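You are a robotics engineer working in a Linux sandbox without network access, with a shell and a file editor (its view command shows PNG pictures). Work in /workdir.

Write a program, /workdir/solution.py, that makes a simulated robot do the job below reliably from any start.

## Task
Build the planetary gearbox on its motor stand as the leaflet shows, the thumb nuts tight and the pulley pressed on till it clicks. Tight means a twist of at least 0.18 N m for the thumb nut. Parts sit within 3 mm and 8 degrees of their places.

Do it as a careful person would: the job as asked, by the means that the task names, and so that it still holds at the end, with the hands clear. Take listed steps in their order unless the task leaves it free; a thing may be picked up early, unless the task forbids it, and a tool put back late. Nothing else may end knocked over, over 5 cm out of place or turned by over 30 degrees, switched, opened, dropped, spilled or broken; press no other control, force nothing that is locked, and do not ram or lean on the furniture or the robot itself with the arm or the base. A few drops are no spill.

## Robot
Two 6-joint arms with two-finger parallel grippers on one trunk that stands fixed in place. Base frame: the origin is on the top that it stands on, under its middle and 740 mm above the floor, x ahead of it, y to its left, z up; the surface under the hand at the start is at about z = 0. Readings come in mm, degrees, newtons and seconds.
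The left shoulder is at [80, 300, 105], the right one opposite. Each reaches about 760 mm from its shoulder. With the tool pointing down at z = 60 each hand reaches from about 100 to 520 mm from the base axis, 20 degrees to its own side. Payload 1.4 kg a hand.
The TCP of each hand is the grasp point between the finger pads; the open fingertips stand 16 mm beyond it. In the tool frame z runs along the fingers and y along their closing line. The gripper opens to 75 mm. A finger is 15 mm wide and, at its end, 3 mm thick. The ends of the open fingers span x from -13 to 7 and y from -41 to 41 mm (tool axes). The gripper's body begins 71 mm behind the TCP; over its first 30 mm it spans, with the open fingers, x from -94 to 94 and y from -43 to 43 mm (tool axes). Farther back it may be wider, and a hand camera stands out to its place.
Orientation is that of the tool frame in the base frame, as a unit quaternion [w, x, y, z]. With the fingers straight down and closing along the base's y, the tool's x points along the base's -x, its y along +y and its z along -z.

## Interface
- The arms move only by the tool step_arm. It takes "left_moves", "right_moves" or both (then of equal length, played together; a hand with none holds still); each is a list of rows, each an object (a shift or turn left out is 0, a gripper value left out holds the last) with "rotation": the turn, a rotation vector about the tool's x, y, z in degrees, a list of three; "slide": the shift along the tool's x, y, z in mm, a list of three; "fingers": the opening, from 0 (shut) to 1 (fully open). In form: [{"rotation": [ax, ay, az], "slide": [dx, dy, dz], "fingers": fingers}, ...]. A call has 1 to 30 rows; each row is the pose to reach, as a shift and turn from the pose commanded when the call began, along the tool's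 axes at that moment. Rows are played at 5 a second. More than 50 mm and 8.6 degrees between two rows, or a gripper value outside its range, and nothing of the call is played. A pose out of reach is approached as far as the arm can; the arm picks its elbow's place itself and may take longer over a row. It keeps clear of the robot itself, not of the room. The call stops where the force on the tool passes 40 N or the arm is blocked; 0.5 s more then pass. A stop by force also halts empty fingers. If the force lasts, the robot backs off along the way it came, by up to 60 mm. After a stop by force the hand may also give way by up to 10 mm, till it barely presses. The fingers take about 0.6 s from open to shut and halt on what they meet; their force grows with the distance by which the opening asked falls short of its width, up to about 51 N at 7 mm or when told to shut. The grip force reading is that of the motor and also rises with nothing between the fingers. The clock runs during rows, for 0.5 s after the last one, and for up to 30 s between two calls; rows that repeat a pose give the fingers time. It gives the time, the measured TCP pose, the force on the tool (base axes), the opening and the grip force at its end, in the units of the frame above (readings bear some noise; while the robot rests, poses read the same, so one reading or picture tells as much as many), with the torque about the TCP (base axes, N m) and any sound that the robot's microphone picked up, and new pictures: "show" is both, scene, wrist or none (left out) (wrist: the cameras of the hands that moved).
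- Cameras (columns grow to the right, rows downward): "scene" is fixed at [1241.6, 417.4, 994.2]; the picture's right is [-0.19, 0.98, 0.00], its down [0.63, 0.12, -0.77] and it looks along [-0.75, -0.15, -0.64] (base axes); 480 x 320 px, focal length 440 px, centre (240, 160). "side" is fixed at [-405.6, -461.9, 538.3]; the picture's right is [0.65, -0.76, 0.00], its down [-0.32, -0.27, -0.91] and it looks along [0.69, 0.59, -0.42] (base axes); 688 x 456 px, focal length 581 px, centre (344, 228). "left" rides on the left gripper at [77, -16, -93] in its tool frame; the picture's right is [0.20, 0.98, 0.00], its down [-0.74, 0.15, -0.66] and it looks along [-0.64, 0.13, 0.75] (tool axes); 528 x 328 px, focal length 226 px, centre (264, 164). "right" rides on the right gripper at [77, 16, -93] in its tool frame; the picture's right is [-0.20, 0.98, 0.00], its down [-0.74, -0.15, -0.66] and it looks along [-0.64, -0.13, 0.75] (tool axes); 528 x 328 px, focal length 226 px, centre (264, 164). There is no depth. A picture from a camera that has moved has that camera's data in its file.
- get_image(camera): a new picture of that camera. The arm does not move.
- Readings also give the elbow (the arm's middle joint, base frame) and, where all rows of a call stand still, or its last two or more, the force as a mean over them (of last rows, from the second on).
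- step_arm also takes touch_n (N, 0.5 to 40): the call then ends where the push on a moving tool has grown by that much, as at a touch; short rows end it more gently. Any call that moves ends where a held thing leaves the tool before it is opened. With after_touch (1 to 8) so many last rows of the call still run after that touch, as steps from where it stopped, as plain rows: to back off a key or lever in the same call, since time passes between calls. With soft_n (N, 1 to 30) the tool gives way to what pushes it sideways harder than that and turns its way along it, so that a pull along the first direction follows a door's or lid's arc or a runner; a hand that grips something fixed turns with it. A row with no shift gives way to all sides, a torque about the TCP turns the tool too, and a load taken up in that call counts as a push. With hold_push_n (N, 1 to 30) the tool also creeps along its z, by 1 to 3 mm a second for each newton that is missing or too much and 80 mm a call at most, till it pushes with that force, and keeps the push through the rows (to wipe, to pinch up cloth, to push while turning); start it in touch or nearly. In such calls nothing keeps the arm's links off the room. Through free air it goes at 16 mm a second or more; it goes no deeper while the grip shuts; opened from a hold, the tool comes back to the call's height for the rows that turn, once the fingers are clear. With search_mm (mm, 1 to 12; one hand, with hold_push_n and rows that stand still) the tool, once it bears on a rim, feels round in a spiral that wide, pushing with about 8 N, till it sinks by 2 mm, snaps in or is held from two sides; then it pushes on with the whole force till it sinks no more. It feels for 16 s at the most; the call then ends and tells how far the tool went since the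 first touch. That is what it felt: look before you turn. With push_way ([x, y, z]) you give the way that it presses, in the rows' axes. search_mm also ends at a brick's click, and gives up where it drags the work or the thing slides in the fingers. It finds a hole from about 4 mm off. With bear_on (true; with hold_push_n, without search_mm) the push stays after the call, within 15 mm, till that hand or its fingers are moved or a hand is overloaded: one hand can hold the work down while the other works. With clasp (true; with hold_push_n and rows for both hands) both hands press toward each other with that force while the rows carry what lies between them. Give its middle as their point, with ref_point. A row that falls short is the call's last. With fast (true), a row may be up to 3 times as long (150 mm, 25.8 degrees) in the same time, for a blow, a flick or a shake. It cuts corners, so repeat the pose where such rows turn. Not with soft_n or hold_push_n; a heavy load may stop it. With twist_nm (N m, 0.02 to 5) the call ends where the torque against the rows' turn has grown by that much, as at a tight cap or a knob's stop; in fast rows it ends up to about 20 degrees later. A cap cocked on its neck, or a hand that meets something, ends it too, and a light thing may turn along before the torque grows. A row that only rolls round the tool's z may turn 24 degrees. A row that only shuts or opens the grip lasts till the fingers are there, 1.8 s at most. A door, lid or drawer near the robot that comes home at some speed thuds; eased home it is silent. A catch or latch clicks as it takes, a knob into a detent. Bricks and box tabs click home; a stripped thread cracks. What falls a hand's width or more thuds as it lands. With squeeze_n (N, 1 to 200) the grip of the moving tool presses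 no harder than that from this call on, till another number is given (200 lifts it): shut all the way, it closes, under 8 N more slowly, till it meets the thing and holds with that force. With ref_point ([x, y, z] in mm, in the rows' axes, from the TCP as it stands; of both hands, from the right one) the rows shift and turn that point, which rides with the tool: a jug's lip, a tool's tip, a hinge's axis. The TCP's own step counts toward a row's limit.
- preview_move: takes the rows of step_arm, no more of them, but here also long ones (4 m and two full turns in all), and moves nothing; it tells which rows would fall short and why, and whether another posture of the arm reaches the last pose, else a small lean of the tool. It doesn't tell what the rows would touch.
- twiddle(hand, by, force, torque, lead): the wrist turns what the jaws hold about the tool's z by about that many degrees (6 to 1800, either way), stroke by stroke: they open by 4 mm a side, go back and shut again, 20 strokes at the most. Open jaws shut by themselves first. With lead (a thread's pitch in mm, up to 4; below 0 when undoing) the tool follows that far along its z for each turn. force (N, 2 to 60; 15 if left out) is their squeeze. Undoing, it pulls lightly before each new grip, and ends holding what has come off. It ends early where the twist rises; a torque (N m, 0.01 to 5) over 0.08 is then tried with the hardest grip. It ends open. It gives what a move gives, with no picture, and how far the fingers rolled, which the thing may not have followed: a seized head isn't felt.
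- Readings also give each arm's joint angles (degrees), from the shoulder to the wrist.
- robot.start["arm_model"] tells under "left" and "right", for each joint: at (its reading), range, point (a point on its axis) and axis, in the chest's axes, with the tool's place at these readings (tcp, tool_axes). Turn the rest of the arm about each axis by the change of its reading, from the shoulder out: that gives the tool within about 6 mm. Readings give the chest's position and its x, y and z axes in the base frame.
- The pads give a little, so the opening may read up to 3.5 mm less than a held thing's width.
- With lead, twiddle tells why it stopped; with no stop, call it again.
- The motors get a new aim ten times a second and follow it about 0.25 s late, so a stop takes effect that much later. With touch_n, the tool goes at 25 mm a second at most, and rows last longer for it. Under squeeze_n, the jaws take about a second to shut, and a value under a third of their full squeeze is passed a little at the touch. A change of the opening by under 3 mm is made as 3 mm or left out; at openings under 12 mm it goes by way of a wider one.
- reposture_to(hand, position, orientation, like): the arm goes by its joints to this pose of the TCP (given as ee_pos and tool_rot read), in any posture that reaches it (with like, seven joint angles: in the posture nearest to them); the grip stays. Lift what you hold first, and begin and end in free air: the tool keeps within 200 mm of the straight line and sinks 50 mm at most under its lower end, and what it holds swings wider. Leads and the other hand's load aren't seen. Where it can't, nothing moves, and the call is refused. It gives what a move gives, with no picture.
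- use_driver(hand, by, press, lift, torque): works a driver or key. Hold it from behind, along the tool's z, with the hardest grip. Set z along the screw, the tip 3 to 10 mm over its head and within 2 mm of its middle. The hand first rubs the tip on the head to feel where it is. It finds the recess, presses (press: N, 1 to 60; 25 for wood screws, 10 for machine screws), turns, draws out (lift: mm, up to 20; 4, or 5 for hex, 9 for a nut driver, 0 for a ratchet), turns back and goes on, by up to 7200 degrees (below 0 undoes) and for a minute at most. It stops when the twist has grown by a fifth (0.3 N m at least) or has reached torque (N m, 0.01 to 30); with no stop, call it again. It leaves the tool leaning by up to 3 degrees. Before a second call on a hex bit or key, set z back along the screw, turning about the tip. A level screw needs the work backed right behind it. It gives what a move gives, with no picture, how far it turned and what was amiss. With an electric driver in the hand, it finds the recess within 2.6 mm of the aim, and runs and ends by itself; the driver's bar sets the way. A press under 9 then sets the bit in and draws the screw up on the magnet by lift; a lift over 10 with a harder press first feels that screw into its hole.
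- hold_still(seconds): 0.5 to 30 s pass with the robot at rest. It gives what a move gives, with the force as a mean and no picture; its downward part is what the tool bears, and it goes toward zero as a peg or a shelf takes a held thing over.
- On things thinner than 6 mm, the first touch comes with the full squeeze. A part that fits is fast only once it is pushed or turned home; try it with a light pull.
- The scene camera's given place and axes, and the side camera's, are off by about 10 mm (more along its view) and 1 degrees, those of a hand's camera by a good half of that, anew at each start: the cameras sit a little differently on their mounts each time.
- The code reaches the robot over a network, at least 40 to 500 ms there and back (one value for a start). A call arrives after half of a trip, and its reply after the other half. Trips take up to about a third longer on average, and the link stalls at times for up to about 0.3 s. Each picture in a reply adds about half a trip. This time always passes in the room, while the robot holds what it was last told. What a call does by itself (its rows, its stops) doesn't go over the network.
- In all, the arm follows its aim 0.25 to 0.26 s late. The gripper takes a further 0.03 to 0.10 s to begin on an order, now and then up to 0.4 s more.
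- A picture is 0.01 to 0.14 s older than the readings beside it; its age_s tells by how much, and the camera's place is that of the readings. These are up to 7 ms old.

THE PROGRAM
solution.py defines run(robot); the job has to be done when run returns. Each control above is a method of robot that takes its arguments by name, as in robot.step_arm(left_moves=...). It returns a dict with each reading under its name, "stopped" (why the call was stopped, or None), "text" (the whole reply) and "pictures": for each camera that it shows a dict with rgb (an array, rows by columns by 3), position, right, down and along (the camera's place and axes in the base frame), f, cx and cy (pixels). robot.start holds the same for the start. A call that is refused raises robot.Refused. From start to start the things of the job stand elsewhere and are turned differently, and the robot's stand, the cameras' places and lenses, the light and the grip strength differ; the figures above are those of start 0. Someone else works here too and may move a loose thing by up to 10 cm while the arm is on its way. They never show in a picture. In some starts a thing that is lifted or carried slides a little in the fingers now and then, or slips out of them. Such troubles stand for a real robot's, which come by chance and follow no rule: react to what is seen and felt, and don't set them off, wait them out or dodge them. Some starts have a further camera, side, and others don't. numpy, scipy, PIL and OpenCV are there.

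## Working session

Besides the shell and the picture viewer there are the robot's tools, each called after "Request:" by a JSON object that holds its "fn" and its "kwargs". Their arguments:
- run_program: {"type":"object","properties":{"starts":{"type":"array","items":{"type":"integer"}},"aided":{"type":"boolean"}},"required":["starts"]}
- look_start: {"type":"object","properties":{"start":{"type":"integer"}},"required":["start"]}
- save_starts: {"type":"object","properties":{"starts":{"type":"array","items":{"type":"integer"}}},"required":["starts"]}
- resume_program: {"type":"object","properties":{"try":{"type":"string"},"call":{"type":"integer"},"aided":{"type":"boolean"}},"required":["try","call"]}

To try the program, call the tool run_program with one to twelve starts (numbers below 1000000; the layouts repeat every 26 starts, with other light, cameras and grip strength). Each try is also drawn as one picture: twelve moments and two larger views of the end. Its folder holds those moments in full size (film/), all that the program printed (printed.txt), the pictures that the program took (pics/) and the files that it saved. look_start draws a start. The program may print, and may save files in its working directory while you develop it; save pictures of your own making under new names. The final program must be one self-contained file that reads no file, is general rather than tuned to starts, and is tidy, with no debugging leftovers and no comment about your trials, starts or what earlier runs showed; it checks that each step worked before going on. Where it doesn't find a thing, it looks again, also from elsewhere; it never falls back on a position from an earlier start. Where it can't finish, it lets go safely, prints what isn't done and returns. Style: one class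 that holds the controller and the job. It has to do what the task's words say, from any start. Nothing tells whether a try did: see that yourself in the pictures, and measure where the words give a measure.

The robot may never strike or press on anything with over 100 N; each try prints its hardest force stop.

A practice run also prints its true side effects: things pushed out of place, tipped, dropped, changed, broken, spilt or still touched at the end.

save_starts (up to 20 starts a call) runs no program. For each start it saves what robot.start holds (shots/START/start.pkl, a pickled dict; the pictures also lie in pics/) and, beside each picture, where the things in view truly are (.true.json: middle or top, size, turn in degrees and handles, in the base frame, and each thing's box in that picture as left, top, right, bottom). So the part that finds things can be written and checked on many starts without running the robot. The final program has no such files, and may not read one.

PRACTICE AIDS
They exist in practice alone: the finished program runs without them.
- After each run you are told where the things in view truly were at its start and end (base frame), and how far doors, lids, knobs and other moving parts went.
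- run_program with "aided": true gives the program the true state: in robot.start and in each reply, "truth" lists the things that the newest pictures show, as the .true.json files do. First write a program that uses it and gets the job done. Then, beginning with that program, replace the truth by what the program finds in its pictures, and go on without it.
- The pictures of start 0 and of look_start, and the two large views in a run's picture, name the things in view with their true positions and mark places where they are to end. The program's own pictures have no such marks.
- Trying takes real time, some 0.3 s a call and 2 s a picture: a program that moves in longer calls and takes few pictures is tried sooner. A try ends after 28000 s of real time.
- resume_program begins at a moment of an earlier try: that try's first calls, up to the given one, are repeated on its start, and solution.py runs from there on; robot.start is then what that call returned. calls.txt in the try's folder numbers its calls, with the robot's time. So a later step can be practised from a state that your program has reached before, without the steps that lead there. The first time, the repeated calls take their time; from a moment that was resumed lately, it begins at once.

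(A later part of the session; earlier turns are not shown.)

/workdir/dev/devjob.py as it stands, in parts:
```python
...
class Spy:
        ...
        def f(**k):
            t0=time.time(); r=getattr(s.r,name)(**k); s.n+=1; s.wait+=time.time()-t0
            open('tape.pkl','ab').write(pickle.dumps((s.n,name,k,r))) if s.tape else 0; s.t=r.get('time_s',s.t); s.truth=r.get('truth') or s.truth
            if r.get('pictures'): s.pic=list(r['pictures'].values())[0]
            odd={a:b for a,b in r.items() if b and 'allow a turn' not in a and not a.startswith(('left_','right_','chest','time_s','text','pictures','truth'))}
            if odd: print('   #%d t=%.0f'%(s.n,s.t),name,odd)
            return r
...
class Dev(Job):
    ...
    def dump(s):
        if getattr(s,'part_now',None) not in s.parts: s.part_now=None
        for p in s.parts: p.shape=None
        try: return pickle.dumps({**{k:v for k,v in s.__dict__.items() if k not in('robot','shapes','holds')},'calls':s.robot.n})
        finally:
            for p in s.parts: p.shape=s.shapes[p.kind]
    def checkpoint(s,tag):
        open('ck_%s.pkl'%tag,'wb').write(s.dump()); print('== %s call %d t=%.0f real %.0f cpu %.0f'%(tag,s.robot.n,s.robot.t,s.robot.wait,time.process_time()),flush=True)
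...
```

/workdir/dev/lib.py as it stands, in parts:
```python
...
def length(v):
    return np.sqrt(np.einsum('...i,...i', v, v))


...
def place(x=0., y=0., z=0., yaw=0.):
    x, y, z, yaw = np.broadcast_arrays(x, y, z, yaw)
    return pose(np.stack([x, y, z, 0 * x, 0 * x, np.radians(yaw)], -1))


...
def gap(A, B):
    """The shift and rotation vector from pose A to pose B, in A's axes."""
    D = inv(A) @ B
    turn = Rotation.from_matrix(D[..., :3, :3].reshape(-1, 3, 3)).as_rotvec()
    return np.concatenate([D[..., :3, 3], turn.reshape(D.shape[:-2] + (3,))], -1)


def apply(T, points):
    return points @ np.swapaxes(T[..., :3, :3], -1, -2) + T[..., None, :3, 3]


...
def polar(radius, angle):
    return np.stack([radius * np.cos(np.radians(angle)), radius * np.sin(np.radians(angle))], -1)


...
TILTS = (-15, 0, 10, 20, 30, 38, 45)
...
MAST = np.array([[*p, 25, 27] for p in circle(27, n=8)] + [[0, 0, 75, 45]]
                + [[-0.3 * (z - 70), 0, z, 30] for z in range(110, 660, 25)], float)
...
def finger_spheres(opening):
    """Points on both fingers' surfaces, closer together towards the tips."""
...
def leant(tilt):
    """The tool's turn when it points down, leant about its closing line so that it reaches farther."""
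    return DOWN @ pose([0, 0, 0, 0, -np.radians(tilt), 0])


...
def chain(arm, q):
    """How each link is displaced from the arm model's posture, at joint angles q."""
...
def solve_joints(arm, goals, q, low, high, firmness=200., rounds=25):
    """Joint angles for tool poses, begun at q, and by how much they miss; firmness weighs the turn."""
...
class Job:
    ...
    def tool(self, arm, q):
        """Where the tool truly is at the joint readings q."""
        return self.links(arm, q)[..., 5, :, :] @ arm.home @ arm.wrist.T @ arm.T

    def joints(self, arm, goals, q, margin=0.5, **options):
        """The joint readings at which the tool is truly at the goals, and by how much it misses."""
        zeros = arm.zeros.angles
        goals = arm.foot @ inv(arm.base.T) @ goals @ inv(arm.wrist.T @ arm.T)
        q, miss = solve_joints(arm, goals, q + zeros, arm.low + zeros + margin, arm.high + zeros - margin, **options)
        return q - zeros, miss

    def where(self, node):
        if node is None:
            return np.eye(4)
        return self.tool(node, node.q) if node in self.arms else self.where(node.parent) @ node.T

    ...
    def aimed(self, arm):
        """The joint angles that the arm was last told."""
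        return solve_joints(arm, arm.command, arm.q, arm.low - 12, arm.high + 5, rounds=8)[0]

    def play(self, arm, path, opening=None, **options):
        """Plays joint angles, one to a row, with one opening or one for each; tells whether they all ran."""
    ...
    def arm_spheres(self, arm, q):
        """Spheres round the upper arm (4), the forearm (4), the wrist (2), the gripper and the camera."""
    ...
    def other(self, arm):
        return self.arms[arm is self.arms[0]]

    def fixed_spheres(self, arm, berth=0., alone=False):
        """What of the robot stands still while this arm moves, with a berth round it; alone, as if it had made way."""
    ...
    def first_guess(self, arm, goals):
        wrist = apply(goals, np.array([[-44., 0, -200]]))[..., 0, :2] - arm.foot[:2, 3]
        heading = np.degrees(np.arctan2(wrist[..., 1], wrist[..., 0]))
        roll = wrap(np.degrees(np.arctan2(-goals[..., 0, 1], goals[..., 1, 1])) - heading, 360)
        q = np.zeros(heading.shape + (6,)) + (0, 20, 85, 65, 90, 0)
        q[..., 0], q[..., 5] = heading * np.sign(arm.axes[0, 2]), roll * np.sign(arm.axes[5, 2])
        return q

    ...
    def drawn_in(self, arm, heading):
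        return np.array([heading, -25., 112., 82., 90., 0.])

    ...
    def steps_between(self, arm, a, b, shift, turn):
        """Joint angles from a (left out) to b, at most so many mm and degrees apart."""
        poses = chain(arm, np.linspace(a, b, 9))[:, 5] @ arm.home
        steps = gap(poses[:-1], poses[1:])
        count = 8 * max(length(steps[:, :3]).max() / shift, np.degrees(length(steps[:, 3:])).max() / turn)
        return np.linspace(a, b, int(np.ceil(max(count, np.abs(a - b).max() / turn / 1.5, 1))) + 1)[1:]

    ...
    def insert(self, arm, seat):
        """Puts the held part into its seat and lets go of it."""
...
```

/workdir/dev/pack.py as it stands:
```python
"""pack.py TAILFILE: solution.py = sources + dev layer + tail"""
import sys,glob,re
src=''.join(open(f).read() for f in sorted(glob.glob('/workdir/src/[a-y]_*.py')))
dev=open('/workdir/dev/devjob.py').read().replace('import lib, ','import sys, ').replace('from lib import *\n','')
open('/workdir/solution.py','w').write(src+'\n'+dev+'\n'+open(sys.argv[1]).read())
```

View /workdir/runs/032_start0/film.png

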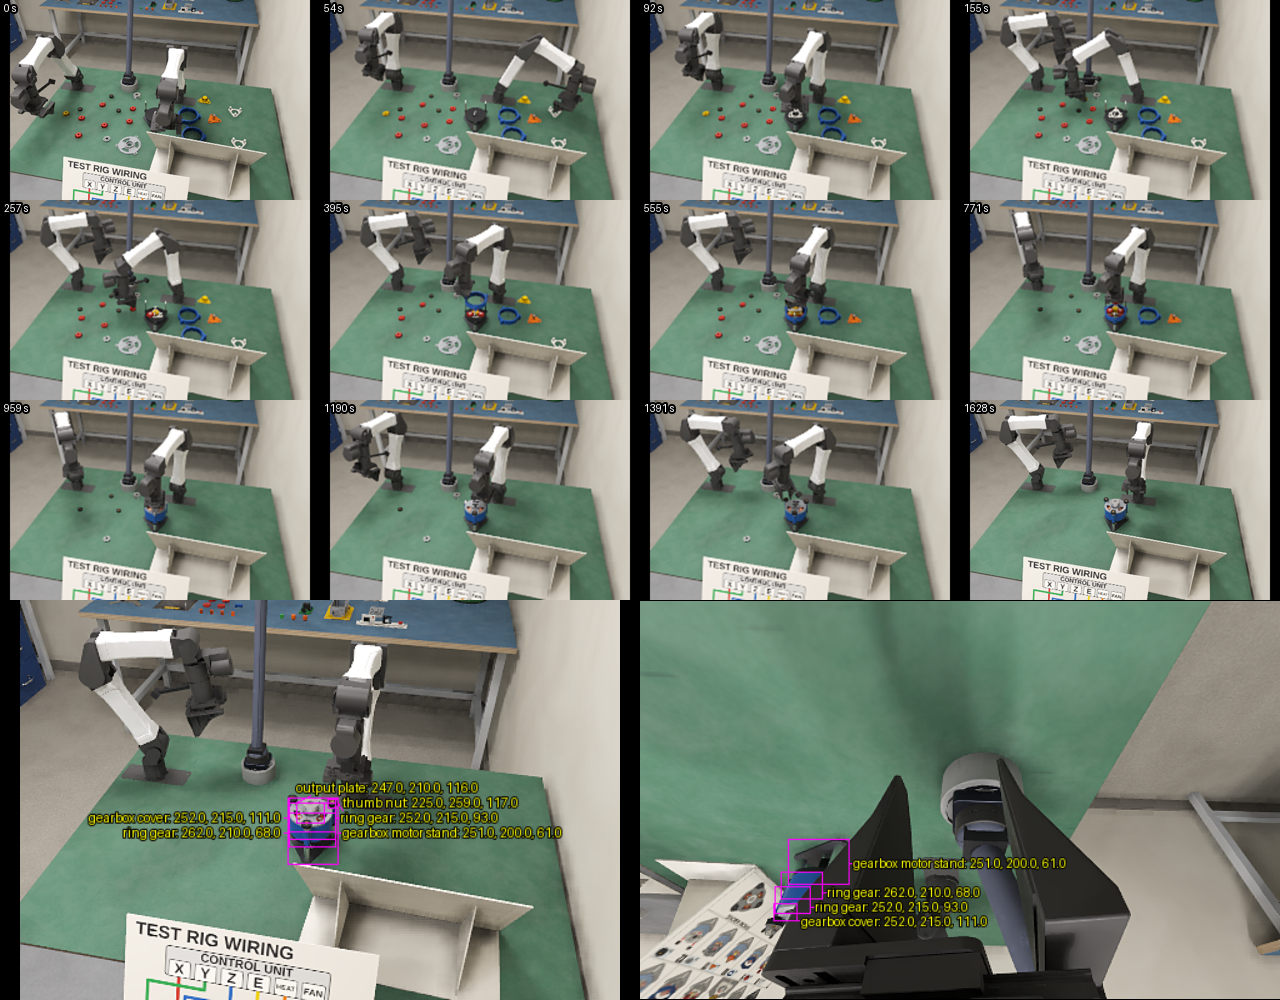

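```bash
cd /workdir && grep -n "meet the robot\|near the robot\|out of reach" runs/032_start*/printed.txt | grep -v "^.*Step" | cut -c1-260 | head -50
```

```text
runs/032_start2/printed.txt:36:   #147 t=287 step_arm {'stopped': "stopped in row 16 (left hand): the arm was blocked (arm near the robot's body); the commanded pose is now the measured one", 'left hand out of reach, approached as far as the arm can': "row 15 
runs/032_start2/printed.txt:1100:   #1047 t=2067 step_arm {'right hand out of reach, approached as far as the arm can': "row 5 (row 5: the arm would meet the robot's body; short by 4.0 mm and 3.0 degrees)", 'stops so far': 1}
runs/032_start2/printed.txt:1105:   #1049 t=2069 step_arm {'right hand out of reach, approached as far as the arm can': "row 2 (row 2: the arm would meet the robot's body; short by 6.0 mm and 4.0 degrees)", 'stops so far': 1}
runs/032_start24/printed.txt:310:   #580 t=1245 step_arm {'right hand out of reach, approached as far as the arm can': "row 6 (row 6: the arm would meet the robot's body; short by 8.0 mm and 0.0 degrees)"}
runs/032_start24/printed.txt:359:   #687 t=1439 step_arm {'right hand out of reach, approached as far as the arm can': "row 8 (row 8: the arm would meet the robot's body; short by 27.0 mm and 0.0 degrees)"}
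runs/032_start3/printed.txt:244:   #480 t=1238 step_arm {'left hand out of reach, approached as far as the arm can': "row 2 (row 2: the arm would meet the robot's body; short by 3.0 mm and 2.0 degrees)"}
runs/032_start3/printed.txt:248:   #482 t=1241 step_arm {'stopped': "stopped in row 2 (left hand): the arm was blocked (arm near the robot's body); the commanded pose is now the measured one", 'stops so far': 1, 'stopped in row 2 (left hand)': "the arm was blo
runs/032_start3/printed.txt:251:   #484 t=1244 step_arm {'stopped': "stopped in row 4 (left hand): the arm was blocked (arm near the robot's body); the commanded pose is now the measured one", 'stops so far': 2, 'stopped in row 4 (left hand)': "the arm was blo
runs/032_start3/printed.txt:255:   #488 t=1255 step_arm {'left hand out of reach, approached as far as the arm can': "row 24 (row 24: the arm would meet the robot's body; short by 6.0 mm and 0.0 degrees)", 'stops so far': 2}
runs/032_start3/printed.txt:261:   #492 t=1262 step_arm {'left hand out of reach, approached as far as the arm can': "row 4 (row 4: the arm would meet the robot's body; short by 1.0 mm and 8.0 degrees)", 'stops so far': 2}
runs/032_start3/printed.txt:267:   #496 t=1272 step_arm {'left hand out of reach, approached as far as the arm can': "row 17 (row 17: the arm would meet the robot's body; short by 6.0 mm and 2.0 degrees)", 'stops so far': 2}
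runs/032_start3/printed.txt:275:   #503 t=1286 step_arm {'left hand out of reach, approached as far as the arm can': "row 2 (row 2: the arm would meet the robot's body; short by 7.0 mm and 4.0 degrees)", 'stops so far': 2}
runs/032_start8/printed.txt:65:   #175 t=529 step_arm {'left hand out of reach, approached as far as the arm can': "row 1 (row 1: the arm would meet the robot's body; short by 3.0 mm and 2.0 degrees)"}
runs/032_start8/printed.txt:70:   #183 t=546 step_arm {'left hand out of reach, approached as far as the arm can': "row 1 (row 1: the arm would meet the robot's body; short by 3.0 mm and 1.0 degrees)"}
runs/032_start8/printed.txt:201:   #453 t=1278 step_arm {'right hand out of reach, approached as far as the arm can': "row 18 (row 18: the arm would meet the robot's body; short by 24.0 mm and 4.0 degrees)"}
runs/032_start8/printed.txt:205:   #455 t=1280 step_arm {'right hand out of reach, approached as far as the arm can': "row 1 (row 1: the arm would meet the robot's body; short by 4.0 mm and 1.0 degrees)"}
runs/032_start8/printed.txt:226:   #490 t=1373 step_arm {'right hand out of reach, approached as far as the arm can': "row 16 (row 16: the arm would meet the robot's body; short by 15.0 mm and 4.0 degrees)"}
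runs/032_start8/printed.txt:230:   #494 t=1380 step_arm {'right hand out of reach, approached as far as the arm can': "row 2 (row 2: the arm would meet the robot's body; short by 14.0 mm and 8.0 degrees)"}
runs/032_start8/printed.txt:234:   #496 t=1384 step_arm {'stopped': "stopped in row 6 (right hand): the arm was blocked (arm near the robot's body); the commanded pose is now the measured one", 'right hand out of reach, approached as far as the arm can': "row 
runs/032_start8/printed.txt:237:   #498 t=1387 step_arm {'right hand out of reach, approached as far as the arm can': "row 1 (row 1: the arm would meet the robot's body; short by 3.0 mm and 1.0 degrees)", 'stops so far': 1}
runs/032_start8/printed.txt:240:   #500 t=1390 step_arm {'right hand out of reach, approached as far as the arm can': "row 1 (row 1: the arm would meet the robot's body; short by 5.0 mm and 1.0 degrees)", 'stops so far': 1}
runs/032_start8/printed.txt:243:   #502 t=1392 step_arm {'right hand out of reach, approached as far as the arm can': "row 1 (row 1: the arm would meet the robot's body; short by 5.0 mm and 1.0 degrees)", 'stops so far': 1}
runs/032_start8/printed.txt:246:   #504 t=1395 step_arm {'right hand out of reach, approached as far as the arm can': "row 1 (row 1: the arm would meet the robot's body; short by 6.0 mm and 1.0 degrees)", 'stops so far': 1}
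```

```bash
cd /workdir && grep -v "stops so far': [0-9]*}$" runs/032_start8/printed.txt | cut -c1-200 | grep -v "TRUE" | head -150
```

```text
20 bear(85,-123)[8 -] carr(535,-21)[7 0] carr(650,-14)[7 0] cove(-44,-157)[8 0] gear(372,168)[8 -0] nut(-205,68) nut(102,32) nut(110,-226) outp(541,190)[9 0] plan(-174,-26)[10 -] plan(-272,-120)[9 -0]
== survey call 53 t=146 real 84 cpu 20
  grasp carrier right at [536. -21.] cost 10.5 tilt 30 direct True q [ 32.  50.  54.  51. 100.  22.]
    #60 down [-0.57  0.5   0.6   0.09 -0.3   0.22] 
    width 60.4 inhand [-0.85 -0.11 -0.42 -0.06  0.22 -0.03]
    #68 line up [-0.41 -1.21  5.91 -0.26  0.09 -0.18] true [-0.04 -0.5   5.   -0.  ]
    #70 line up [ 1.41  0.98  7.59  0.09  0.01 -0.08] true [ 1.32  1.27  7.   -0.  ]
    #72 line up [-0.69  0.46  7.06  0.16  0.08 -0.02] true [-0.83  0.67  6.   -0.  ]
    #74 line up [-0.21  0.06  6.85  0.12 -0.06  0.25] true [ 0.15  0.48  6.   -0.  ]
    #75 sink -1.2 [ 2.21 -2.98  5.13 -0.53 -1.03 -0.09] 
    #76 wriggle [ 2.87 -3.23  5.23 -1.15 -1.11 -0.62] 
    #77 wriggle [ 3.66 -3.79  5.3  -1.26 -1.03 -0.48] 
    #78 seen [ 4.41 -3.41  5.79 -1.28 -1.14 -0.45] true [ 4.68 -2.31  4.   -1.  ]
    #80 line up [-0.41 -0.11  7.51  0.05 -0.02  0.08] true [-0.83  0.67  7.   -0.  ]
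    #82 line up [-0.44 -0.43  7.3   0.   -0.04 -0.16] true [-1.02 -0.31  7.   -0.  ]
    #84 line up [0.17 0.37 7.9  0.18 0.01 0.17] true [ 0.15  0.48  7.   -0.  ]
    #85 sink -0.5 [ 1.85 -2.38  5.44 -0.82 -0.94 -0.1 ] 
    #86 wriggle [ 2.45 -2.28  5.47 -0.94 -0.78 -0.84] 
    #87 wriggle [ 2.48 -3.82  5.65 -1.46 -0.86 -0.47] 
    #88 seen [ 3.05 -3.65  5.98 -1.48 -0.99 -0.42] true [ 2.52 -3.04  4.   -0.  ]
    #90 line up [-1.2  -0.61  7.61 -0.18  0.22 -0.25] true [-2.   -0.12  7.   -0.  ]
    #92 line up [ 0.13 -0.56  7.49 -0.04  0.02 -0.05] true [-0.04 -0.5   7.   -0.  ]
    #94 line up [-0.31  0.3   6.52  0.03  0.04  0.1 ] true [-0.83  0.67  6.   -0.  ]
    #95 sink -1.5 [ 2.15 -2.25  5.53 -0.83 -0.93 -0.04] 
    #96 wriggle [ 2.73 -3.22  5.67 -1.03 -1.1  -0.6 ] 
    #97 wriggle [ 3.21 -3.51  5.7  -1.28 -1.24 -0.94] 
    #98 seen [ 3.61 -3.22  5.86 -1.23 -1.25 -0.84] true [ 3.7  -2.12  4.   -1.  ]
== fail1 call 98 t=295 real 216 cpu 29
Step 1: the carrier does not go into its seat.
    #104 line up [-0.45 -0.11  7.56 -0.07  0.09 -0.09] true [-0.83  0.67  7.   -0.  ]
    #106 line up [ 0.24  0.35  7.42  0.13 -0.07  0.03] true [ 0.34  1.46  7.   -0.  ]
    #107 sink -0.6 [ 2.98 -1.81  5.61 -0.67 -0.79 -0.02] 
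    #108 wriggle [ 3.1  -2.59  5.71 -1.01 -1.04 -0.36] 
    #109 wriggle [ 2.64 -2.99  5.35 -0.93 -0.88 -0.61] 
    #110 seen [ 3.02 -2.81  5.68 -0.98 -0.95 -0.61] true [ 2.71 -1.93  4.   -1.  ]
    #112 line up [-0.81  0.13  7.37  0.03  0.09 -0.15] true [-0.83  0.67  7.   -0.  ]
    #114 line up [ 0.35  0.04  7.47  0.04  0.15 -0.2 ] true [ 0.15  0.48  7.   -0.  ]
    #115 sink -0.5 [ 2.93 -1.89  5.5  -0.77 -0.96  0.02] 
    #116 wriggle [ 3.01 -2.56  5.63 -1.12 -1.03 -0.26] 
    #117 wriggle [ 3.1  -2.55  5.61 -1.16 -1.03 -0.1 ] 
    #118 seen [ 2.98 -3.    5.77 -1.18 -1.05 -0.22] true [ 2.71 -2.06  4.   -0.  ]
    #120 line up [0.18 0.37 7.1  0.04 0.06 0.08] true [ 0.15  0.48  6.   -0.  ]
    #122 line up [-0.21  0.19  6.99  0.11  0.02  0.07] true [-0.83  0.67  6.   -0.  ]
    #123 sink -1.0 [ 2.67 -2.41  5.41 -0.78 -0.96  0.02] 
    #124 wriggle [ 2.54 -2.5   5.42 -0.9  -1.12 -0.19] 
    #125 wriggle [ 3.31 -3.1   5.38 -1.22 -1.03 -0.55] 
    #126 seen [ 3.68 -2.56  5.68 -1.16 -1.09 -0.44] true [ 3.69 -2.25  4.   -0.  ]
== fail2 call 126 t=392 real 316 cpu 32
Step 1: the carrier does not go into its seat.
  grasp carrier right at [-191. -320.] cost 3.1 tilt 0 direct True q [169. -10. 131.  60.  88.  94.]
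    width 60.4 inhand [-0.09 -0.04  0.47  0.17  0.09 -0.68]
    #151 line up [ 0.72 -0.83  5.54 -0.13 -0.26  0.33] true [ 1.39 -0.33  5.    0.  ]
    #153 line up [-0.95 -0.52  6.72 -0.23  0.18 -0.27] true [-0.02 -0.43  6.    0.  ]
    #155 line up [ 1.05  0.06  7.62 -0.01 -0.14  0.17] true [ 1.39 -0.33  7.    0.  ]
    #157 line up [ 0.27 -0.    7.55 -0.08  0.02  0.1 ] true [ 1.39 -0.33  7.    0.  ]
    #158 sink -0.5 [-0.   -0.1   0.84 -0.23 -0.06 -0.16] 
    #159 sink -3.0 [-0.38 -0.33  0.63 -0.05  0.48 -0.07] 
    #160 seen [-0.42  0.21  0.59 -0.05  0.51 -0.04] true [ 0.64  0.32 -0.    0.  ]
    #164 free [-0.47  0.34  0.62  0.13  0.74 -0.09] true [ 0.64  0.32 -0.    0.  ]
== 01 call 164 t=500 real 409 cpu 46
  grasp sun left at [ 23. 160.] cost 1.2 tilt 0 direct True q [ 94. -22. 142.  55.  89.  47.]
   #175 t=529 step_arm {'left hand out of reach, approached as far as the arm can': "row 1 (row 1: the arm would meet the robot's body; short by 3.0 mm and 2.0 degrees)"}
== fail3 call 175 t=529 real 427 cpu 49
Step 2: the arm was stopped: None.
  grasp sun left at [ 23. 160.] cost 0.8 tilt 0 direct True q [ 94. -22. 142.  56.  89.  47.]
   #183 t=546 step_arm {'left hand out of reach, approached as far as the arm can': "row 1 (row 1: the arm would meet the robot's body; short by 3.0 mm and 1.0 degrees)"}
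== fail4 call 183 t=546 real 439 cpu 53
Step 2: the arm was stopped: None.
    #193 settle [ 3.4  -4.22  0.53  0.79  0.74 -0.03] 
    #195 settle [ 2.32 -1.72  0.46  0.35  0.29 -0.17] 
  grasp sun left at [ 23. 160.] cost 1.2 tilt 0 direct True q [119. -21. 141.  56.  90. -48.]
    width 32.8 inhand [-0.01  0.28  0.92 -0.25 -0.16 -0.04]
    #205 line up [-0.54 -0.94 15.25  0.18  0.1  -0.07] true [-0.36 -1.8  14.5  -0.  ]
    #207 line up [-0.46 -0.24 14.53  0.22  0.24  0.08] true [-0.69 -0.85 14.5  -0.  ]
    #209 line up [-0.04 -0.12 17.47 -0.01 -0.06 -0.05] true [ 0.26 -0.53 17.5  -0.  ]
    #210 sink 8.0 [ 1.67 -0.69 13.63 -0.83 -0.77 -0.22] 
    #211 wriggle [-0.35  0.24  8.84  0.21 -0.29 -0.87] 
    #212 sink 0.8 [-0.03 -0.09  0.65  0.07 -0.08 -0.05] 
    #213 sink -3.0 [ 0.19 -0.04  0.15 -0.36 -0.37 -0.21] 
    #214 seen [ 0.3   0.55  0.13 -0.36 -0.32 -0.07] true [-0.07  0.42  0.5  -0.  ]
    #218 free [ 0.19  0.57  0.16 -0.18 -0.52 -0.05] true [-0.07  0.42  0.5  -0.  ]
== 02 call 218 t=642 real 534 cpu 61
  grasp planet left at [133. 143.] cost 0.8 tilt 0 direct True q [ 68. -11. 134.  53.  90. -13.]
    width 32.8 inhand [ 0.06  0.01  0.69  0.15  0.19 -0.15]
    #232 line up [-0.38  0.88 21.93  0.18 -0.17 -0.04] true [-1.14  0.84 22.7  -0.48]
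    #234 line up [-0.7  -0.11 22.03 -0.05  0.1  -0.14] true [-1.08 -0.16 23.7  -0.48]
    #236 line up [-0.61  0.83 22.17  0.08 -0.02  0.08] true [-1.14  0.84 23.7  -0.48]
    #238 line up [-0.28  0.32 22.75 -0.18  0.01 -0.35] true [-0.08 -0.1  24.7  -0.48]
    #239 sink 13.7 [ 1.91 -1.77 17.64 -0.51 -0.38 -0.  ] 
    #240 wriggle [ 2.26 -1.13 17.57 -0.16 -0.59 -0.63] 
    #241 wriggle [-0.4  -0.43 14.74 -0.13 -0.1  -0.25] 
    #242 sink 6.7 [ 0.59 -0.66  6.09  0.13 -0.11  0.  ] 
    #243 sink -1.9 [ 0.5  -0.67 -0.78 -0.28 -0.03  0.15] 
    #244 sink -3.0 [ 0.74 -0.37 -1.03  0.03 -0.16  0.25] 
    #245 seen [-0.17 -0.1  -0.97  0.02 -0.34 -1.76] true [-0.67  0.44  0.7  -1.48]
    #249 free [-0.05  0.11 -0.8   0.09 -0.48 -1.59] true [-0.67  0.44  0.7  -1.48]
== 03 call 249 t=730 real 628 cpu 68
    #257 settle [ 1.02 -0.03  0.59 -0.16  0.1   0.31] 
  grasp planet right at [-173.  -25.] cost 0.9 tilt 0 direct True q [130.  26.  90.  65.  86. -28.]
    width 32.8 inhand [ 0.16 -0.09  0.9   0.06  0.06  0.13]
    #268 line up [-0.67 -1.38 21.1  -0.17  0.12  0.27] true [-0.3  -1.82 22.7  -0.24]
    #270 line up [ 1.12 -0.59 21.4  -0.17 -0.28 -0.09] true [ 1.92 -1.54 22.7  -0.24]
    #272 line up [-0.57 -0.05 21.77 -0.1   0.03  0.06] true [-0.03 -0.43 23.7  -0.24]
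    #274 line up [ 0.44 -0.67 20.96 -0.18 -0.08 -0.07] true [ 0.53 -1.27 22.7  -0.24]
    #276 line up [-0.01 -0.23 21.13  0.1  -0.24 -0.01] true [-0.03 -0.43 22.7  -0.24]
    #277 sink 13.1 [-0.54 -0.59 14.27  0.04  0.12  0.09] 
    #278 sink 6.3 [0.11 0.45 7.38 0.18 0.05 0.31] 
    #279 sink -0.6 [ 1.1   0.5  -0.1   0.01 -0.15 -0.03] 
    #280 sink -3.0 [ 0.98 -0.62 -1.06 -0.04  0.2   0.31] 
    #281 seen [ 0.51  0.31 -0.71  0.12  0.21  0.41] true [ 0.29 -0.18  0.7   0.76]
    #285 free [ 0.53  0.66 -0.74  0.37  0.25  0.93] true [ 0.29 -0.18  0.7   1.76]
== 04 call 285 t=830 real 737 cpu 78
  grasp planet right at [ 230. -139.] cost 0.4 tilt 0 direct True q [ 32.   4. 122.  57.  87.  53.]
    width 32.6 inhand [-0.13 -0.92 -1.52 -0.1  -0.16 -0.14]
    #299 line up [-1.06  1.6  21.03  0.12  0.1   0.01] true [-1.42  1.53 21.7   0.61]
    #301 line up [-0.74 -0.94 21.34 -0.09  0.05  0.02] true [-0.48 -1.14 22.7   0.61]
    #303 line up [ 0.42  1.14 21.25  0.28 -0.03  0.23] true [ 0.38  0.67 22.7   0.61]
    #305 line up [-0.4  -0.91 20.76 -0.24  0.07 -0.12] true [-0.48 -1.14 21.7  -0.39]
    #307 line up [-0.79 -0.15 22.69 -0.16 -0.01  0.02] true [-0.48 -1.14 23.7  -0.39]
    #308 sink 13.7 [ 0.77  0.95 14.96  0.18 -0.21  0.18] 
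    #309 sink 7.0 [ 0.46 -0.2   7.13 -0.03 -0.05  0.17] 
    #310 sink -0.9 [ 0.54  0.42 -0.56  0.12 -0.1   0.16] 
    #311 sink -3.0 [ 0.35  1.07 -0.74 -0.04 -0.3   0.41] 
    #312 seen [ 0.36  0.33 -0.37 -0.01 -0.33  1.25] true [ 0.3  -0.45  0.7   1.61]
    #316 free [ 0.37  0.16 -0.18 -0.02 -0.46  1.34] true [ 0.3  -0.45  0.7   1.61]
== 05 call 316 t=912 real 828 cpu 86
  grasp ring right at [ 387. -140.] cost 2.6 tilt 10 direct True q [ 18.  19. 100.  55.  93.  31.]
    width 9.1 inhand [-0.6  -0.79 -0.5   0.1   0.08 -0.62]
   look 120 BAD ['sun 0.39 c0.96 s0 e0.2 x1.1']
    #330 line up [-0.82  0.66 68.2   0.32  0.03 -0.  ] true [-0.11 -0.2  68.   -0.  ]
    #332 line up [ 0.49  0.89 68.76  0.25 -0.01 -0.1 ] true [ 1.78  0.45 68.   -0.  ]
    #334 line up [-0.61  0.87 68.45  0.19  0.01  0.05] true [-0.43  0.75 68.   -0.  ]
    #336 line up [-0.17  0.44 68.72  0.19  0.01 -0.18] true [-0.01 -0.26 68.   -1.  ]
    #337 sink 60.7 [-0.37 -0.04 61.3  -0.02  0.14  0.07] 
    #338 sink 53.3 [-0.65 -0.05 53.59  0.05  0.03 -0.03] 
    #339 sink 45.6 [-0.31 -0.38 46.38 -0.05 -0.05 -0.12] 
    #340 sink 38.4 [ 0.58 -0.29 38.85 -0.13 -0.12  0.  ] 
    #341 sink 30.8 [ 0.19 -0.4  31.55 -0.17  0.13  0.09] 
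    #342 sink 23.5 [ 0.15  0.43 23.25  0.14  0.08 -0.03] 
    #343 sink 15.2 [ 1.09  0.29 14.89  0.06 -0.13  0.26] 
    #344 sink 6.9 [ 0.7   0.11  6.53  0.14  0.06 -0.17] 
    #345 sink -1.5 [ 1.13 -0.8   0.1  -0.18  0.1  -0.01] 
    #346 sink -3.0 [-0.16 -0.26 -0.17 -0.34  0.11 -0.11] 
    #347 seen [ 0.12 -0.31  0.04 -0.29  0.05  0.06] true [ 0.94  0.07 -0.   -1.  ]
    #351 free [-0.1  -0.38 -0.08  0.01  0.01 -0.21] true [-0.11 -0.2  -0.   -0.  ]
== 06 call 351 t=1009 real 992 cpu 93
  grasp geared plate left at [374. 169.] cost 0.9 tilt 0 direct True q [18. 22. 96. 58. 90. 44.]
    width 32.8 inhand [ 0.47 -0.02  0.87 -0.07 -0.12 -0.14]
   look 130 BAD ['stand 0.63 c0.52 s0 e0.2 x0.9']
   look 131 BAD ['stand 0.64 c0.50 s0 e0.2 x1.0']
```

```bash
cd /workdir && sed -n 174,176p runs/032_start8/calls.txt | cut -c1-400; cat > /tmp/a.py <<'E'
import sys; sys.path.insert(0,'/workdir/dev')
from devjob import *
class R: 
    start={}; Refused=Exception
def load(run,st,tag): return Dev(R(),'/workdir/runs/%03d_start%d/ck_%s.pkl'%(run,st,tag))
if __name__=='__main__':
  import glob,re
  for st in 2,3,8,24:
    txt=open('/workdir/runs/032_start%d/printed.txt'%st).read()
    for n in re.findall(r'== fail(\d+) call.*\nStep \d+: the arm was stopped',txt):
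        j=load(32,st,'fail'+n); a=j.active
        c,r=j.arm_spheres(a,a.q); f=finger_spheres(round(a.width)); c=np.vstack([c,apply(j.tool(a,a.q),f[:,:3])]); r=np.r_[r,f[:,3]]
        fx=j.fixed_spheres(a)
        d=length(c[5:,None]-fx[:,:3])-r[5:,None]-fx[:,3]; i,k=np.unravel_index(d.argmin(),d.shape)
        d2=length(c[10:,None]-c[:4])-r[10:,None]-32; i2,k2=np.unravel_index(d2.argmin(),d2.shape)
        print(st,n,a.side,a.q.round(),'tcp',a.read[:3,3].round(),'foot',a.foot[:2,3].round(),'w%.0f'%a.width,'fixed %.0f sph %d vs %d'%(d.min(),i+5,k),fx[k].round(),'upper %.0f %d %d'%(d2.min(),i2+10,k2),'mast %.0f'%d[:,3:3+len(MAST)].min(), 'other',j.other(a).q.round())
E
python3 /tmp/a.py
```

```text
174 527.7 s step_arm
175 528.9 s step_arm
176 530.5 s step_arm
2 2 left [ 26. -32. 141.  69.  91. -58.] tcp [181. 287.  65.] foot [ 60. 300.] w48 fixed 21 sph 57 vs 2 [ 60. 300. 100.  52.] upper 52 19 0 mast 204 other [ 15. -25. 112.  82.  90.  -0.]
2 13 right [-12. -20. 146.  66.  79.  32.] tcp [ 152. -263.   39.] foot [  60. -300.] w39 fixed 13 sph 57 vs 2 [  60. -300.  100.   52.] upper 51 12 0 mast 198 other [ 15. -25. 111.  81.  90.   0.]
3 4 left [129. -35. 144.  73.  70. -99.] tcp [-27. 219.  54.] foot [ 60. 300.] w47 fixed 16 sph 33 vs 2 [ 60. 300. 100.  52.] upper 55 16 0 mast 106 other [-30. -25. 112.  82.  90.   0.]
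3 5 left [145. -47. 147.  64. 102.  35.] tcp [-26. 230.  59.] foot [ 60. 300.] w47 fixed 15 sph 22 vs 2 [ 60. 300. 100.  52.] upper 48 12 0 mast 128 other [-30. -25. 112.  82.  90.   0.]
3 6 left [145. -43. 139.  73. 103.  54.] tcp [-27. 235.  87.] foot [ 60. 300.] w47 fixed 21 sph 58 vs 2 [ 60. 300. 100.  52.] upper 52 21 0 mast 137 other [-30. -25. 112.  82.  90.   0.]
3 7 left [132. -39. 140.  70.  75. -58.] tcp [-27. 217.  75.] foot [ 60. 300.] w47 fixed 19 sph 22 vs 2 [ 60. 300. 100.  52.] upper 47 22 0 mast 111 other [-30. -25. 112.  82.  90.   0.]
3 8 left [138.  -7. 133.  69.  89.   0.] tcp [-31. 223.  51.] foot [ 60. 300.] w47 fixed 22 sph 22 vs 2 [ 60. 300. 100.  52.] upper 10 22 0 mast 88 other [-30. -25. 112.  82.  90.   0.]
8 3 left [ 94. -20. 144.  51.  89.  47.] tcp [ 16. 144.  25.] foot [ 60. 300.] w47 fixed 32 sph 23 vs 11 [ 0.  0. 75. 45.] upper 92 21 0 mast 32 other [ 31. -25. 111.  82.  90.   1.]
8 4 left [ 94. -22. 142.  56.  89.  47.] tcp [ 15. 150.  38.] foot [ 60. 300.] w48 fixed 37 sph 23 vs 11 [ 0.  0. 75. 45.] upper 84 21 0 mast 37 other [ 31. -25. 111.  82.  90.   1.]
8 5 right [145. -36. 130.  83.  87.  11.] tcp [ -16. -268.  120.] foot [  60. -300.] w47 fixed 43 sph 203 vs 2 [  60. -300.  100.   52.] upper 21 22 0 mast 140 other [ 15. -25. 112.  82.  90.   1.]
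8 7 right [124. -26. 139.  73.  84.  25.] tcp [ -22. -244.   71.] foot [  60. -300.] w47 fixed 41 sph 71 vs 2 [  60. -300.  100.   52.] upper 39 22 0 mast 75 other [ 15. -25. 112.  82.  90.   1.]
8 8 right [124. -27. 134.  79.  83.  24.] tcp [ -20. -250.   96.] foot [  60. -300.] w48 fixed 40 sph 99 vs 2 [  60. -300.  100.   52.] upper 43 22 0 mast 76 other [ 15. -25. 112.  82.  90.   1.]
24 2 right [-13. -23. 139.  47.  89.  -2.] tcp [ 249. -344.   53.] foot [  60. -300.] w40 fixed 24 sph 22 vs 2 [  60. -300.  100.   52.] upper 64 22 0 mast 281 other [-14. -25. 112.  82.  90.   1.]
24 3 right [-13. -34. 138.  49.  89.  -1.] tcp [ 248. -342.   89.] foot [  60. -300.] w38 fixed 20 sph 22 vs 2 [  60. -300.  100.   52.] upper 57 22 0 mast 255 other [  0. -25. 112.  81.  90.   0.]
```

```bash
cd /workdir && cat dev/hand.py | head -50; grep -rl "preview_move" runs/*/calls.txt | head; ls runs | head -60
```

```text
from models import *
FZ=np.array([-62,-50,-35,-20,-8,0,6,11,16.])
FING=np.load('/workdir/dev/finger.npy')
def finger_rings(w,F=FING):
    R=np.array([[[a,c,z],[b,c,z],[b,d,z],[a,d*0.8+c*0.2,z]] for z,a,b,c,d in zip(FZ,*F)])+[0,w/2,0]
    return R,(R*[1,-1,1])[:,::-1]
def finger_edges(w,eye):
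    out=[]
    for S in finger_rings(w):
        nxt=np.roll(S,-1,1); Fn=unit(np.cross(nxt[:-1]-S[:-1]+nxt[1:]-S[1:],S[1:]-S[:-1]+nxt[1:]-nxt[:-1]))
        for k in range(1,len(S)-1):
            for i in range(4):
                for t in np.linspace(0.1,0.9,7 if k<4 else 4):
                    p=S[k,i]*(1-t)+S[k+1,i]*t; d=eye-p
                    if (Fn[k,i]@d>0)!=(Fn[k,i-1]@d>0): out.append(np.r_[p,unit(S[k+1,i]-S[k,i])])
        for i in range(4):
            for t in ((0.2,0.4,0.6,0.8) if i%2==0 else (0.35,0.65)):
                p=S[-1,i]*(1-t)+nxt[-1,i]*t
                if Fn[-1,i]@(eye-p)>0: out.append(np.r_[p,unit(nxt[-1,i]-S[-1,i])])
    out=np.array(out); return out[:,:3],out[:,3:]
def hand_eye(pics,X0):
    """pics: list of (view,width)"""
    v,w=pics[0]; best=None
    for dz in np.arange(-24,25,3):
        X=X0@mk(p=(0,0,dz)); P,Tn=finger_edges(w,X[:3,3]); k=P[:,2]>-35
        u,n=normals(v,P[k],Tn[k],inv(X)); ok=(u>2).all(1)&(u<(525,325)).all(1)
        S=shift_scores(v,u[ok],n[ok],np.ones(ok.sum()),30,1.5); y,x=np.unravel_index(S.argmax(),S.shape)
        if best is None or S.max()>best[0]: best=(S.max(),X@mk(p=(-(x-30)*(115-dz)/226,-(y-30)*(115-dz)/226,0)))
    T=inv(best[1])
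    prior=lambda T: gap(X0,inv(T))/np.r_[4,4,9,[0.007]*3]
    for sg in (4,3,2,1.5,1,.8,.8):
        e=prior(T); J=np.array([(prior(nudge(T,1e-4*np.eye(6)[j]))-e)/1e-4 for j in range(6)]).T
        H=J.T@J; b=-J.T@e
        for v,w in pics:
            P,Tn=finger_edges(w,inv(T)[:3,3]); u,n=normals(v,P,Tn,T); ok=(u>2).all(1)&(u<(525,325)).all(1)
            off,g=peaks(v,u,n,np.ceil(2.5*sg)); r,like=match(off,g,np.zeros(len(u)),sg); like*=ok
            J=pose_jac(v,P,T,n); H=H+(J.T*like)@J; b=b+J.T@(like*r)
        T=nudge(T,np.linalg.solve(H,b))
    return inv(T),like.sum()/ok.sum()
def mask_hand(v,X,w):
    M=np.zeros(v.free.shape,np.uint8); T=inv(X)
    def fill(P): cv2.fillConvexPoly(M,cv2.convexHull(np.round(np.clip(project(v,apply(T,P)),-3000,3000)).astype(np.int32)),1)
    for S in finger_rings(w):
        for k in range(len(S)-1): fill(S[k:k+2].reshape(-1,3))
    fill(np.array([[x,y,z] for x in(-94,14) for y in(-70,70) for z in(-100,-56)],float))
    v.free=cv2.dilate(M,np.ones((5,5),np.uint8))==0
    return v
runs/004_start0/calls.txt
002_start1
004_start0
005_start1
006_start1
007_start1
007_start14
007_start2
008_start4
008_start5
009_start0
009_start16
009_start9
010_start4
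010_start5
011_start4
011_start5
012_start0
012_start14
013_start1
013_start23
013_start3
013_start8
014_start0
014_start1
015_start1
016_start1
017_start1
018_start0
018_start1
019_start1
020_start1
021_start1
022_start1
023_start1
024_start1
025_start1
026_start1
027_start1
028_start1
029_start1
030_start1
031_start1
032_start0
032_start14
032_start16
032_start2
032_start24
032_start3
032_start6
032_start8
```

```bash
cd /workdir && grep -n -i -A3 "preview\|fall short\|reach" runs/004_start0/printed.txt | cut -c1-500 | head -30; python3 - <<'E'
import pickle,numpy as np
s=pickle.load(open('/workdir/shots/0/start.pkl','rb'))
m=s['arm_model']['left']
for k,v in m.items(): print(k,np.round(v,1).tolist() if not isinstance(v,str) else v)
E
```

```text
12:left hand out of reach, approached as far as the arm can: row 2 (row 2: joint 4 at its end (1 is at the shoulder); short by 14.0 mm and 0.0 degrees)
13-right_ee_pos: [399.0, -294.8, 120.3]
14-right_tool_rot: [-0.01, -0.004, 1.0, 0.006]
15-right_ft_force: [-0.4, -0.7, -0.1]
--
24:['stopped', 'text', 'time_s', 'left_ee_pos', 'left_tool_rot', 'left_ft_force', 'left_moment', 'left_width', 'left_grip_force', 'left_joint angles', 'left_elbow', 'left hand out of reach, approached as far as the arm can', 'right_ee_pos', 'right_tool_rot', 'right_ft_force', 'right_moment', 'right_width', 'right_grip_force', 'right_joint angles', 'right_elbow', "left joints allow a turn about the tool's z of", 'chest position', 'chest axes', 'truth', 'pictures']
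25:{'stopped': None, 'text': 'left hand would fall short: row 1, 2 (row 1: joint 4 at its end (1 is at the shoulder); short by 19.0 mm and 0.0 degrees; no clear posture reaches the last pose from here)', 'left hand would fall short': 'row 1, 2 (row 1: joint 4 at its end (1 is at the shoulder); short by 19.0 mm and 0.0 degrees; no clear posture reaches the last pose from here)', 'truth': [{'name': 'gearbox motor stand', 'centre': [256.0, 202.0, 61.0], 'size': [127.0, 132.0, 122.0], 'yaw': 69.0, '
26-time_s: 2.4
27-left_ee_pos: [397.5, 293.6, 154.5]
28-left_tool_rot: [0.005, -0.001, 1.0, -0.007]
at [0.6, 25.1, 0.0, 73.4, 81.7, 89.3, 0.6]
range [[-148.0, 173.0], [-88.0, 118.0], [0.0, 0.0], [2.0, 175.0], [-88.0, 88.0], [2.0, 178.0], [-118.0, 118.0]]
point [[60.0, 300.0, -40.9], [80.0, 299.8, 0.0], [80.0, 299.8, 0.0], [192.1, 298.7, 239.1], [443.2, 296.2, 262.2], [482.4, 295.8, 188.1], [442.8, 295.7, 152.9]]
axis [[0.0, 0.0, -1.0], [0.0, 1.0, 0.0], [0.0, 0.0, 0.0], [0.0, 1.0, 0.0], [0.0, 1.0, 0.0], [1.0, -0.0, -0.0], [0.0, 0.0, 1.0]]Traceback (most recent call last):
  File "<stdin>", line 4, in <module>
    return _wrapfunc(a, 'round', decimals=decimals, out=out)
    return _wrapit(obj, method, *args, **kwds)
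    result = getattr(arr, method)(*args, **kwds)
numpy._core._exceptions._UFuncOutputCastingError: Cannot cast ufunc 'multiply' output from dtype('float64') to dtype('bool') with casting rule 'same_kind'
```

```bash
cd /workdir && cat > dev/tail_probe.py <<'E'
def run(robot):
    import re
    j=Dev(robot); st=int(os.getcwd().split('start')[-1]); rng=np.random.default_rng(st)
    arm=j.arms[st%2]; out=[]; t0=time.time()
    for a in j.arms:
        q=a.q; up=j.joints(a,place(x=-10,z=60)@j.where(a),q,margin=3,firmness=25.)[0]
        for g in up,j.drawn_in(a,q[0]): j.play(a,j.steps_between(a,j.aimed(a),g,20,5),14)
    sgn=1 if arm.side=='left' else -1
    home=np.array([0,-10,90,80,90,0.])
    for opening in (47,14,75):
        j.play(arm,j.steps_between(arm,j.aimed(arm),home,20,5),opening)
        t1=time.time(); n=0
        while time.time()-t1<150:
            tilt=rng.choice(TILTS+(0,0,10,-15)); z=rng.choice([10,12,15,30,50,80,120,160,200])
            if rng.random()<0.7:
                ang=rng.uniform(-150,150); d=np.r_[polar(1,ang),0]; inner=arm.foot[:3,3]+d*50; outer=arm.foot[:3,3]+d*290
            else:
                ang=rng.uniform(-180,180); d=np.r_[polar(1,ang),0]; inner=d*20; outer=d*220
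            yaw=rng.uniform(-180,180)
            goals=place(*np.linspace(outer,inner,25)[:,:2].T,z,yaw)@leant(tilt)
            q=j.first_guess(arm,goals[0]); qs=[]
            for g in goals:
                q,miss=solve_joints(arm,g,q,arm.low+1,arm.high-1)
                if miss>0.5: break
                qs.append(q)
            if len(qs)<8: continue
            mid=home.copy(); mid[0]=qs[0][0]
            path=np.vstack([np.linspace(home,mid,3)[1:],np.linspace(mid,qs[0],4)[1:-1],qs])
            poses=chain(arm,path)[:,5]@arm.home
            steps=gap(arm.command,poses)
            rows=[dict(slide=s[:3].tolist(),rotation=np.degrees(s[3:]).tolist()) for s in steps]
            try: r=robot.preview_move(**{arm.side+'_moves':rows})
            except robot.Refused as e: print('refused',str(e)[:100]); continue
            out.append((opening,path,r['text'],j.other(arm).q.copy())); n+=1
            if n<6: print(r['text'][:300])
        print('opening',opening,n,flush=True)
        pickle.dump(out,open('probe.pkl','wb'))
    j.checkpoint('probe')
E
python3 dev/pack.py dev/tail_probe.py
```

```text
(no output)
```

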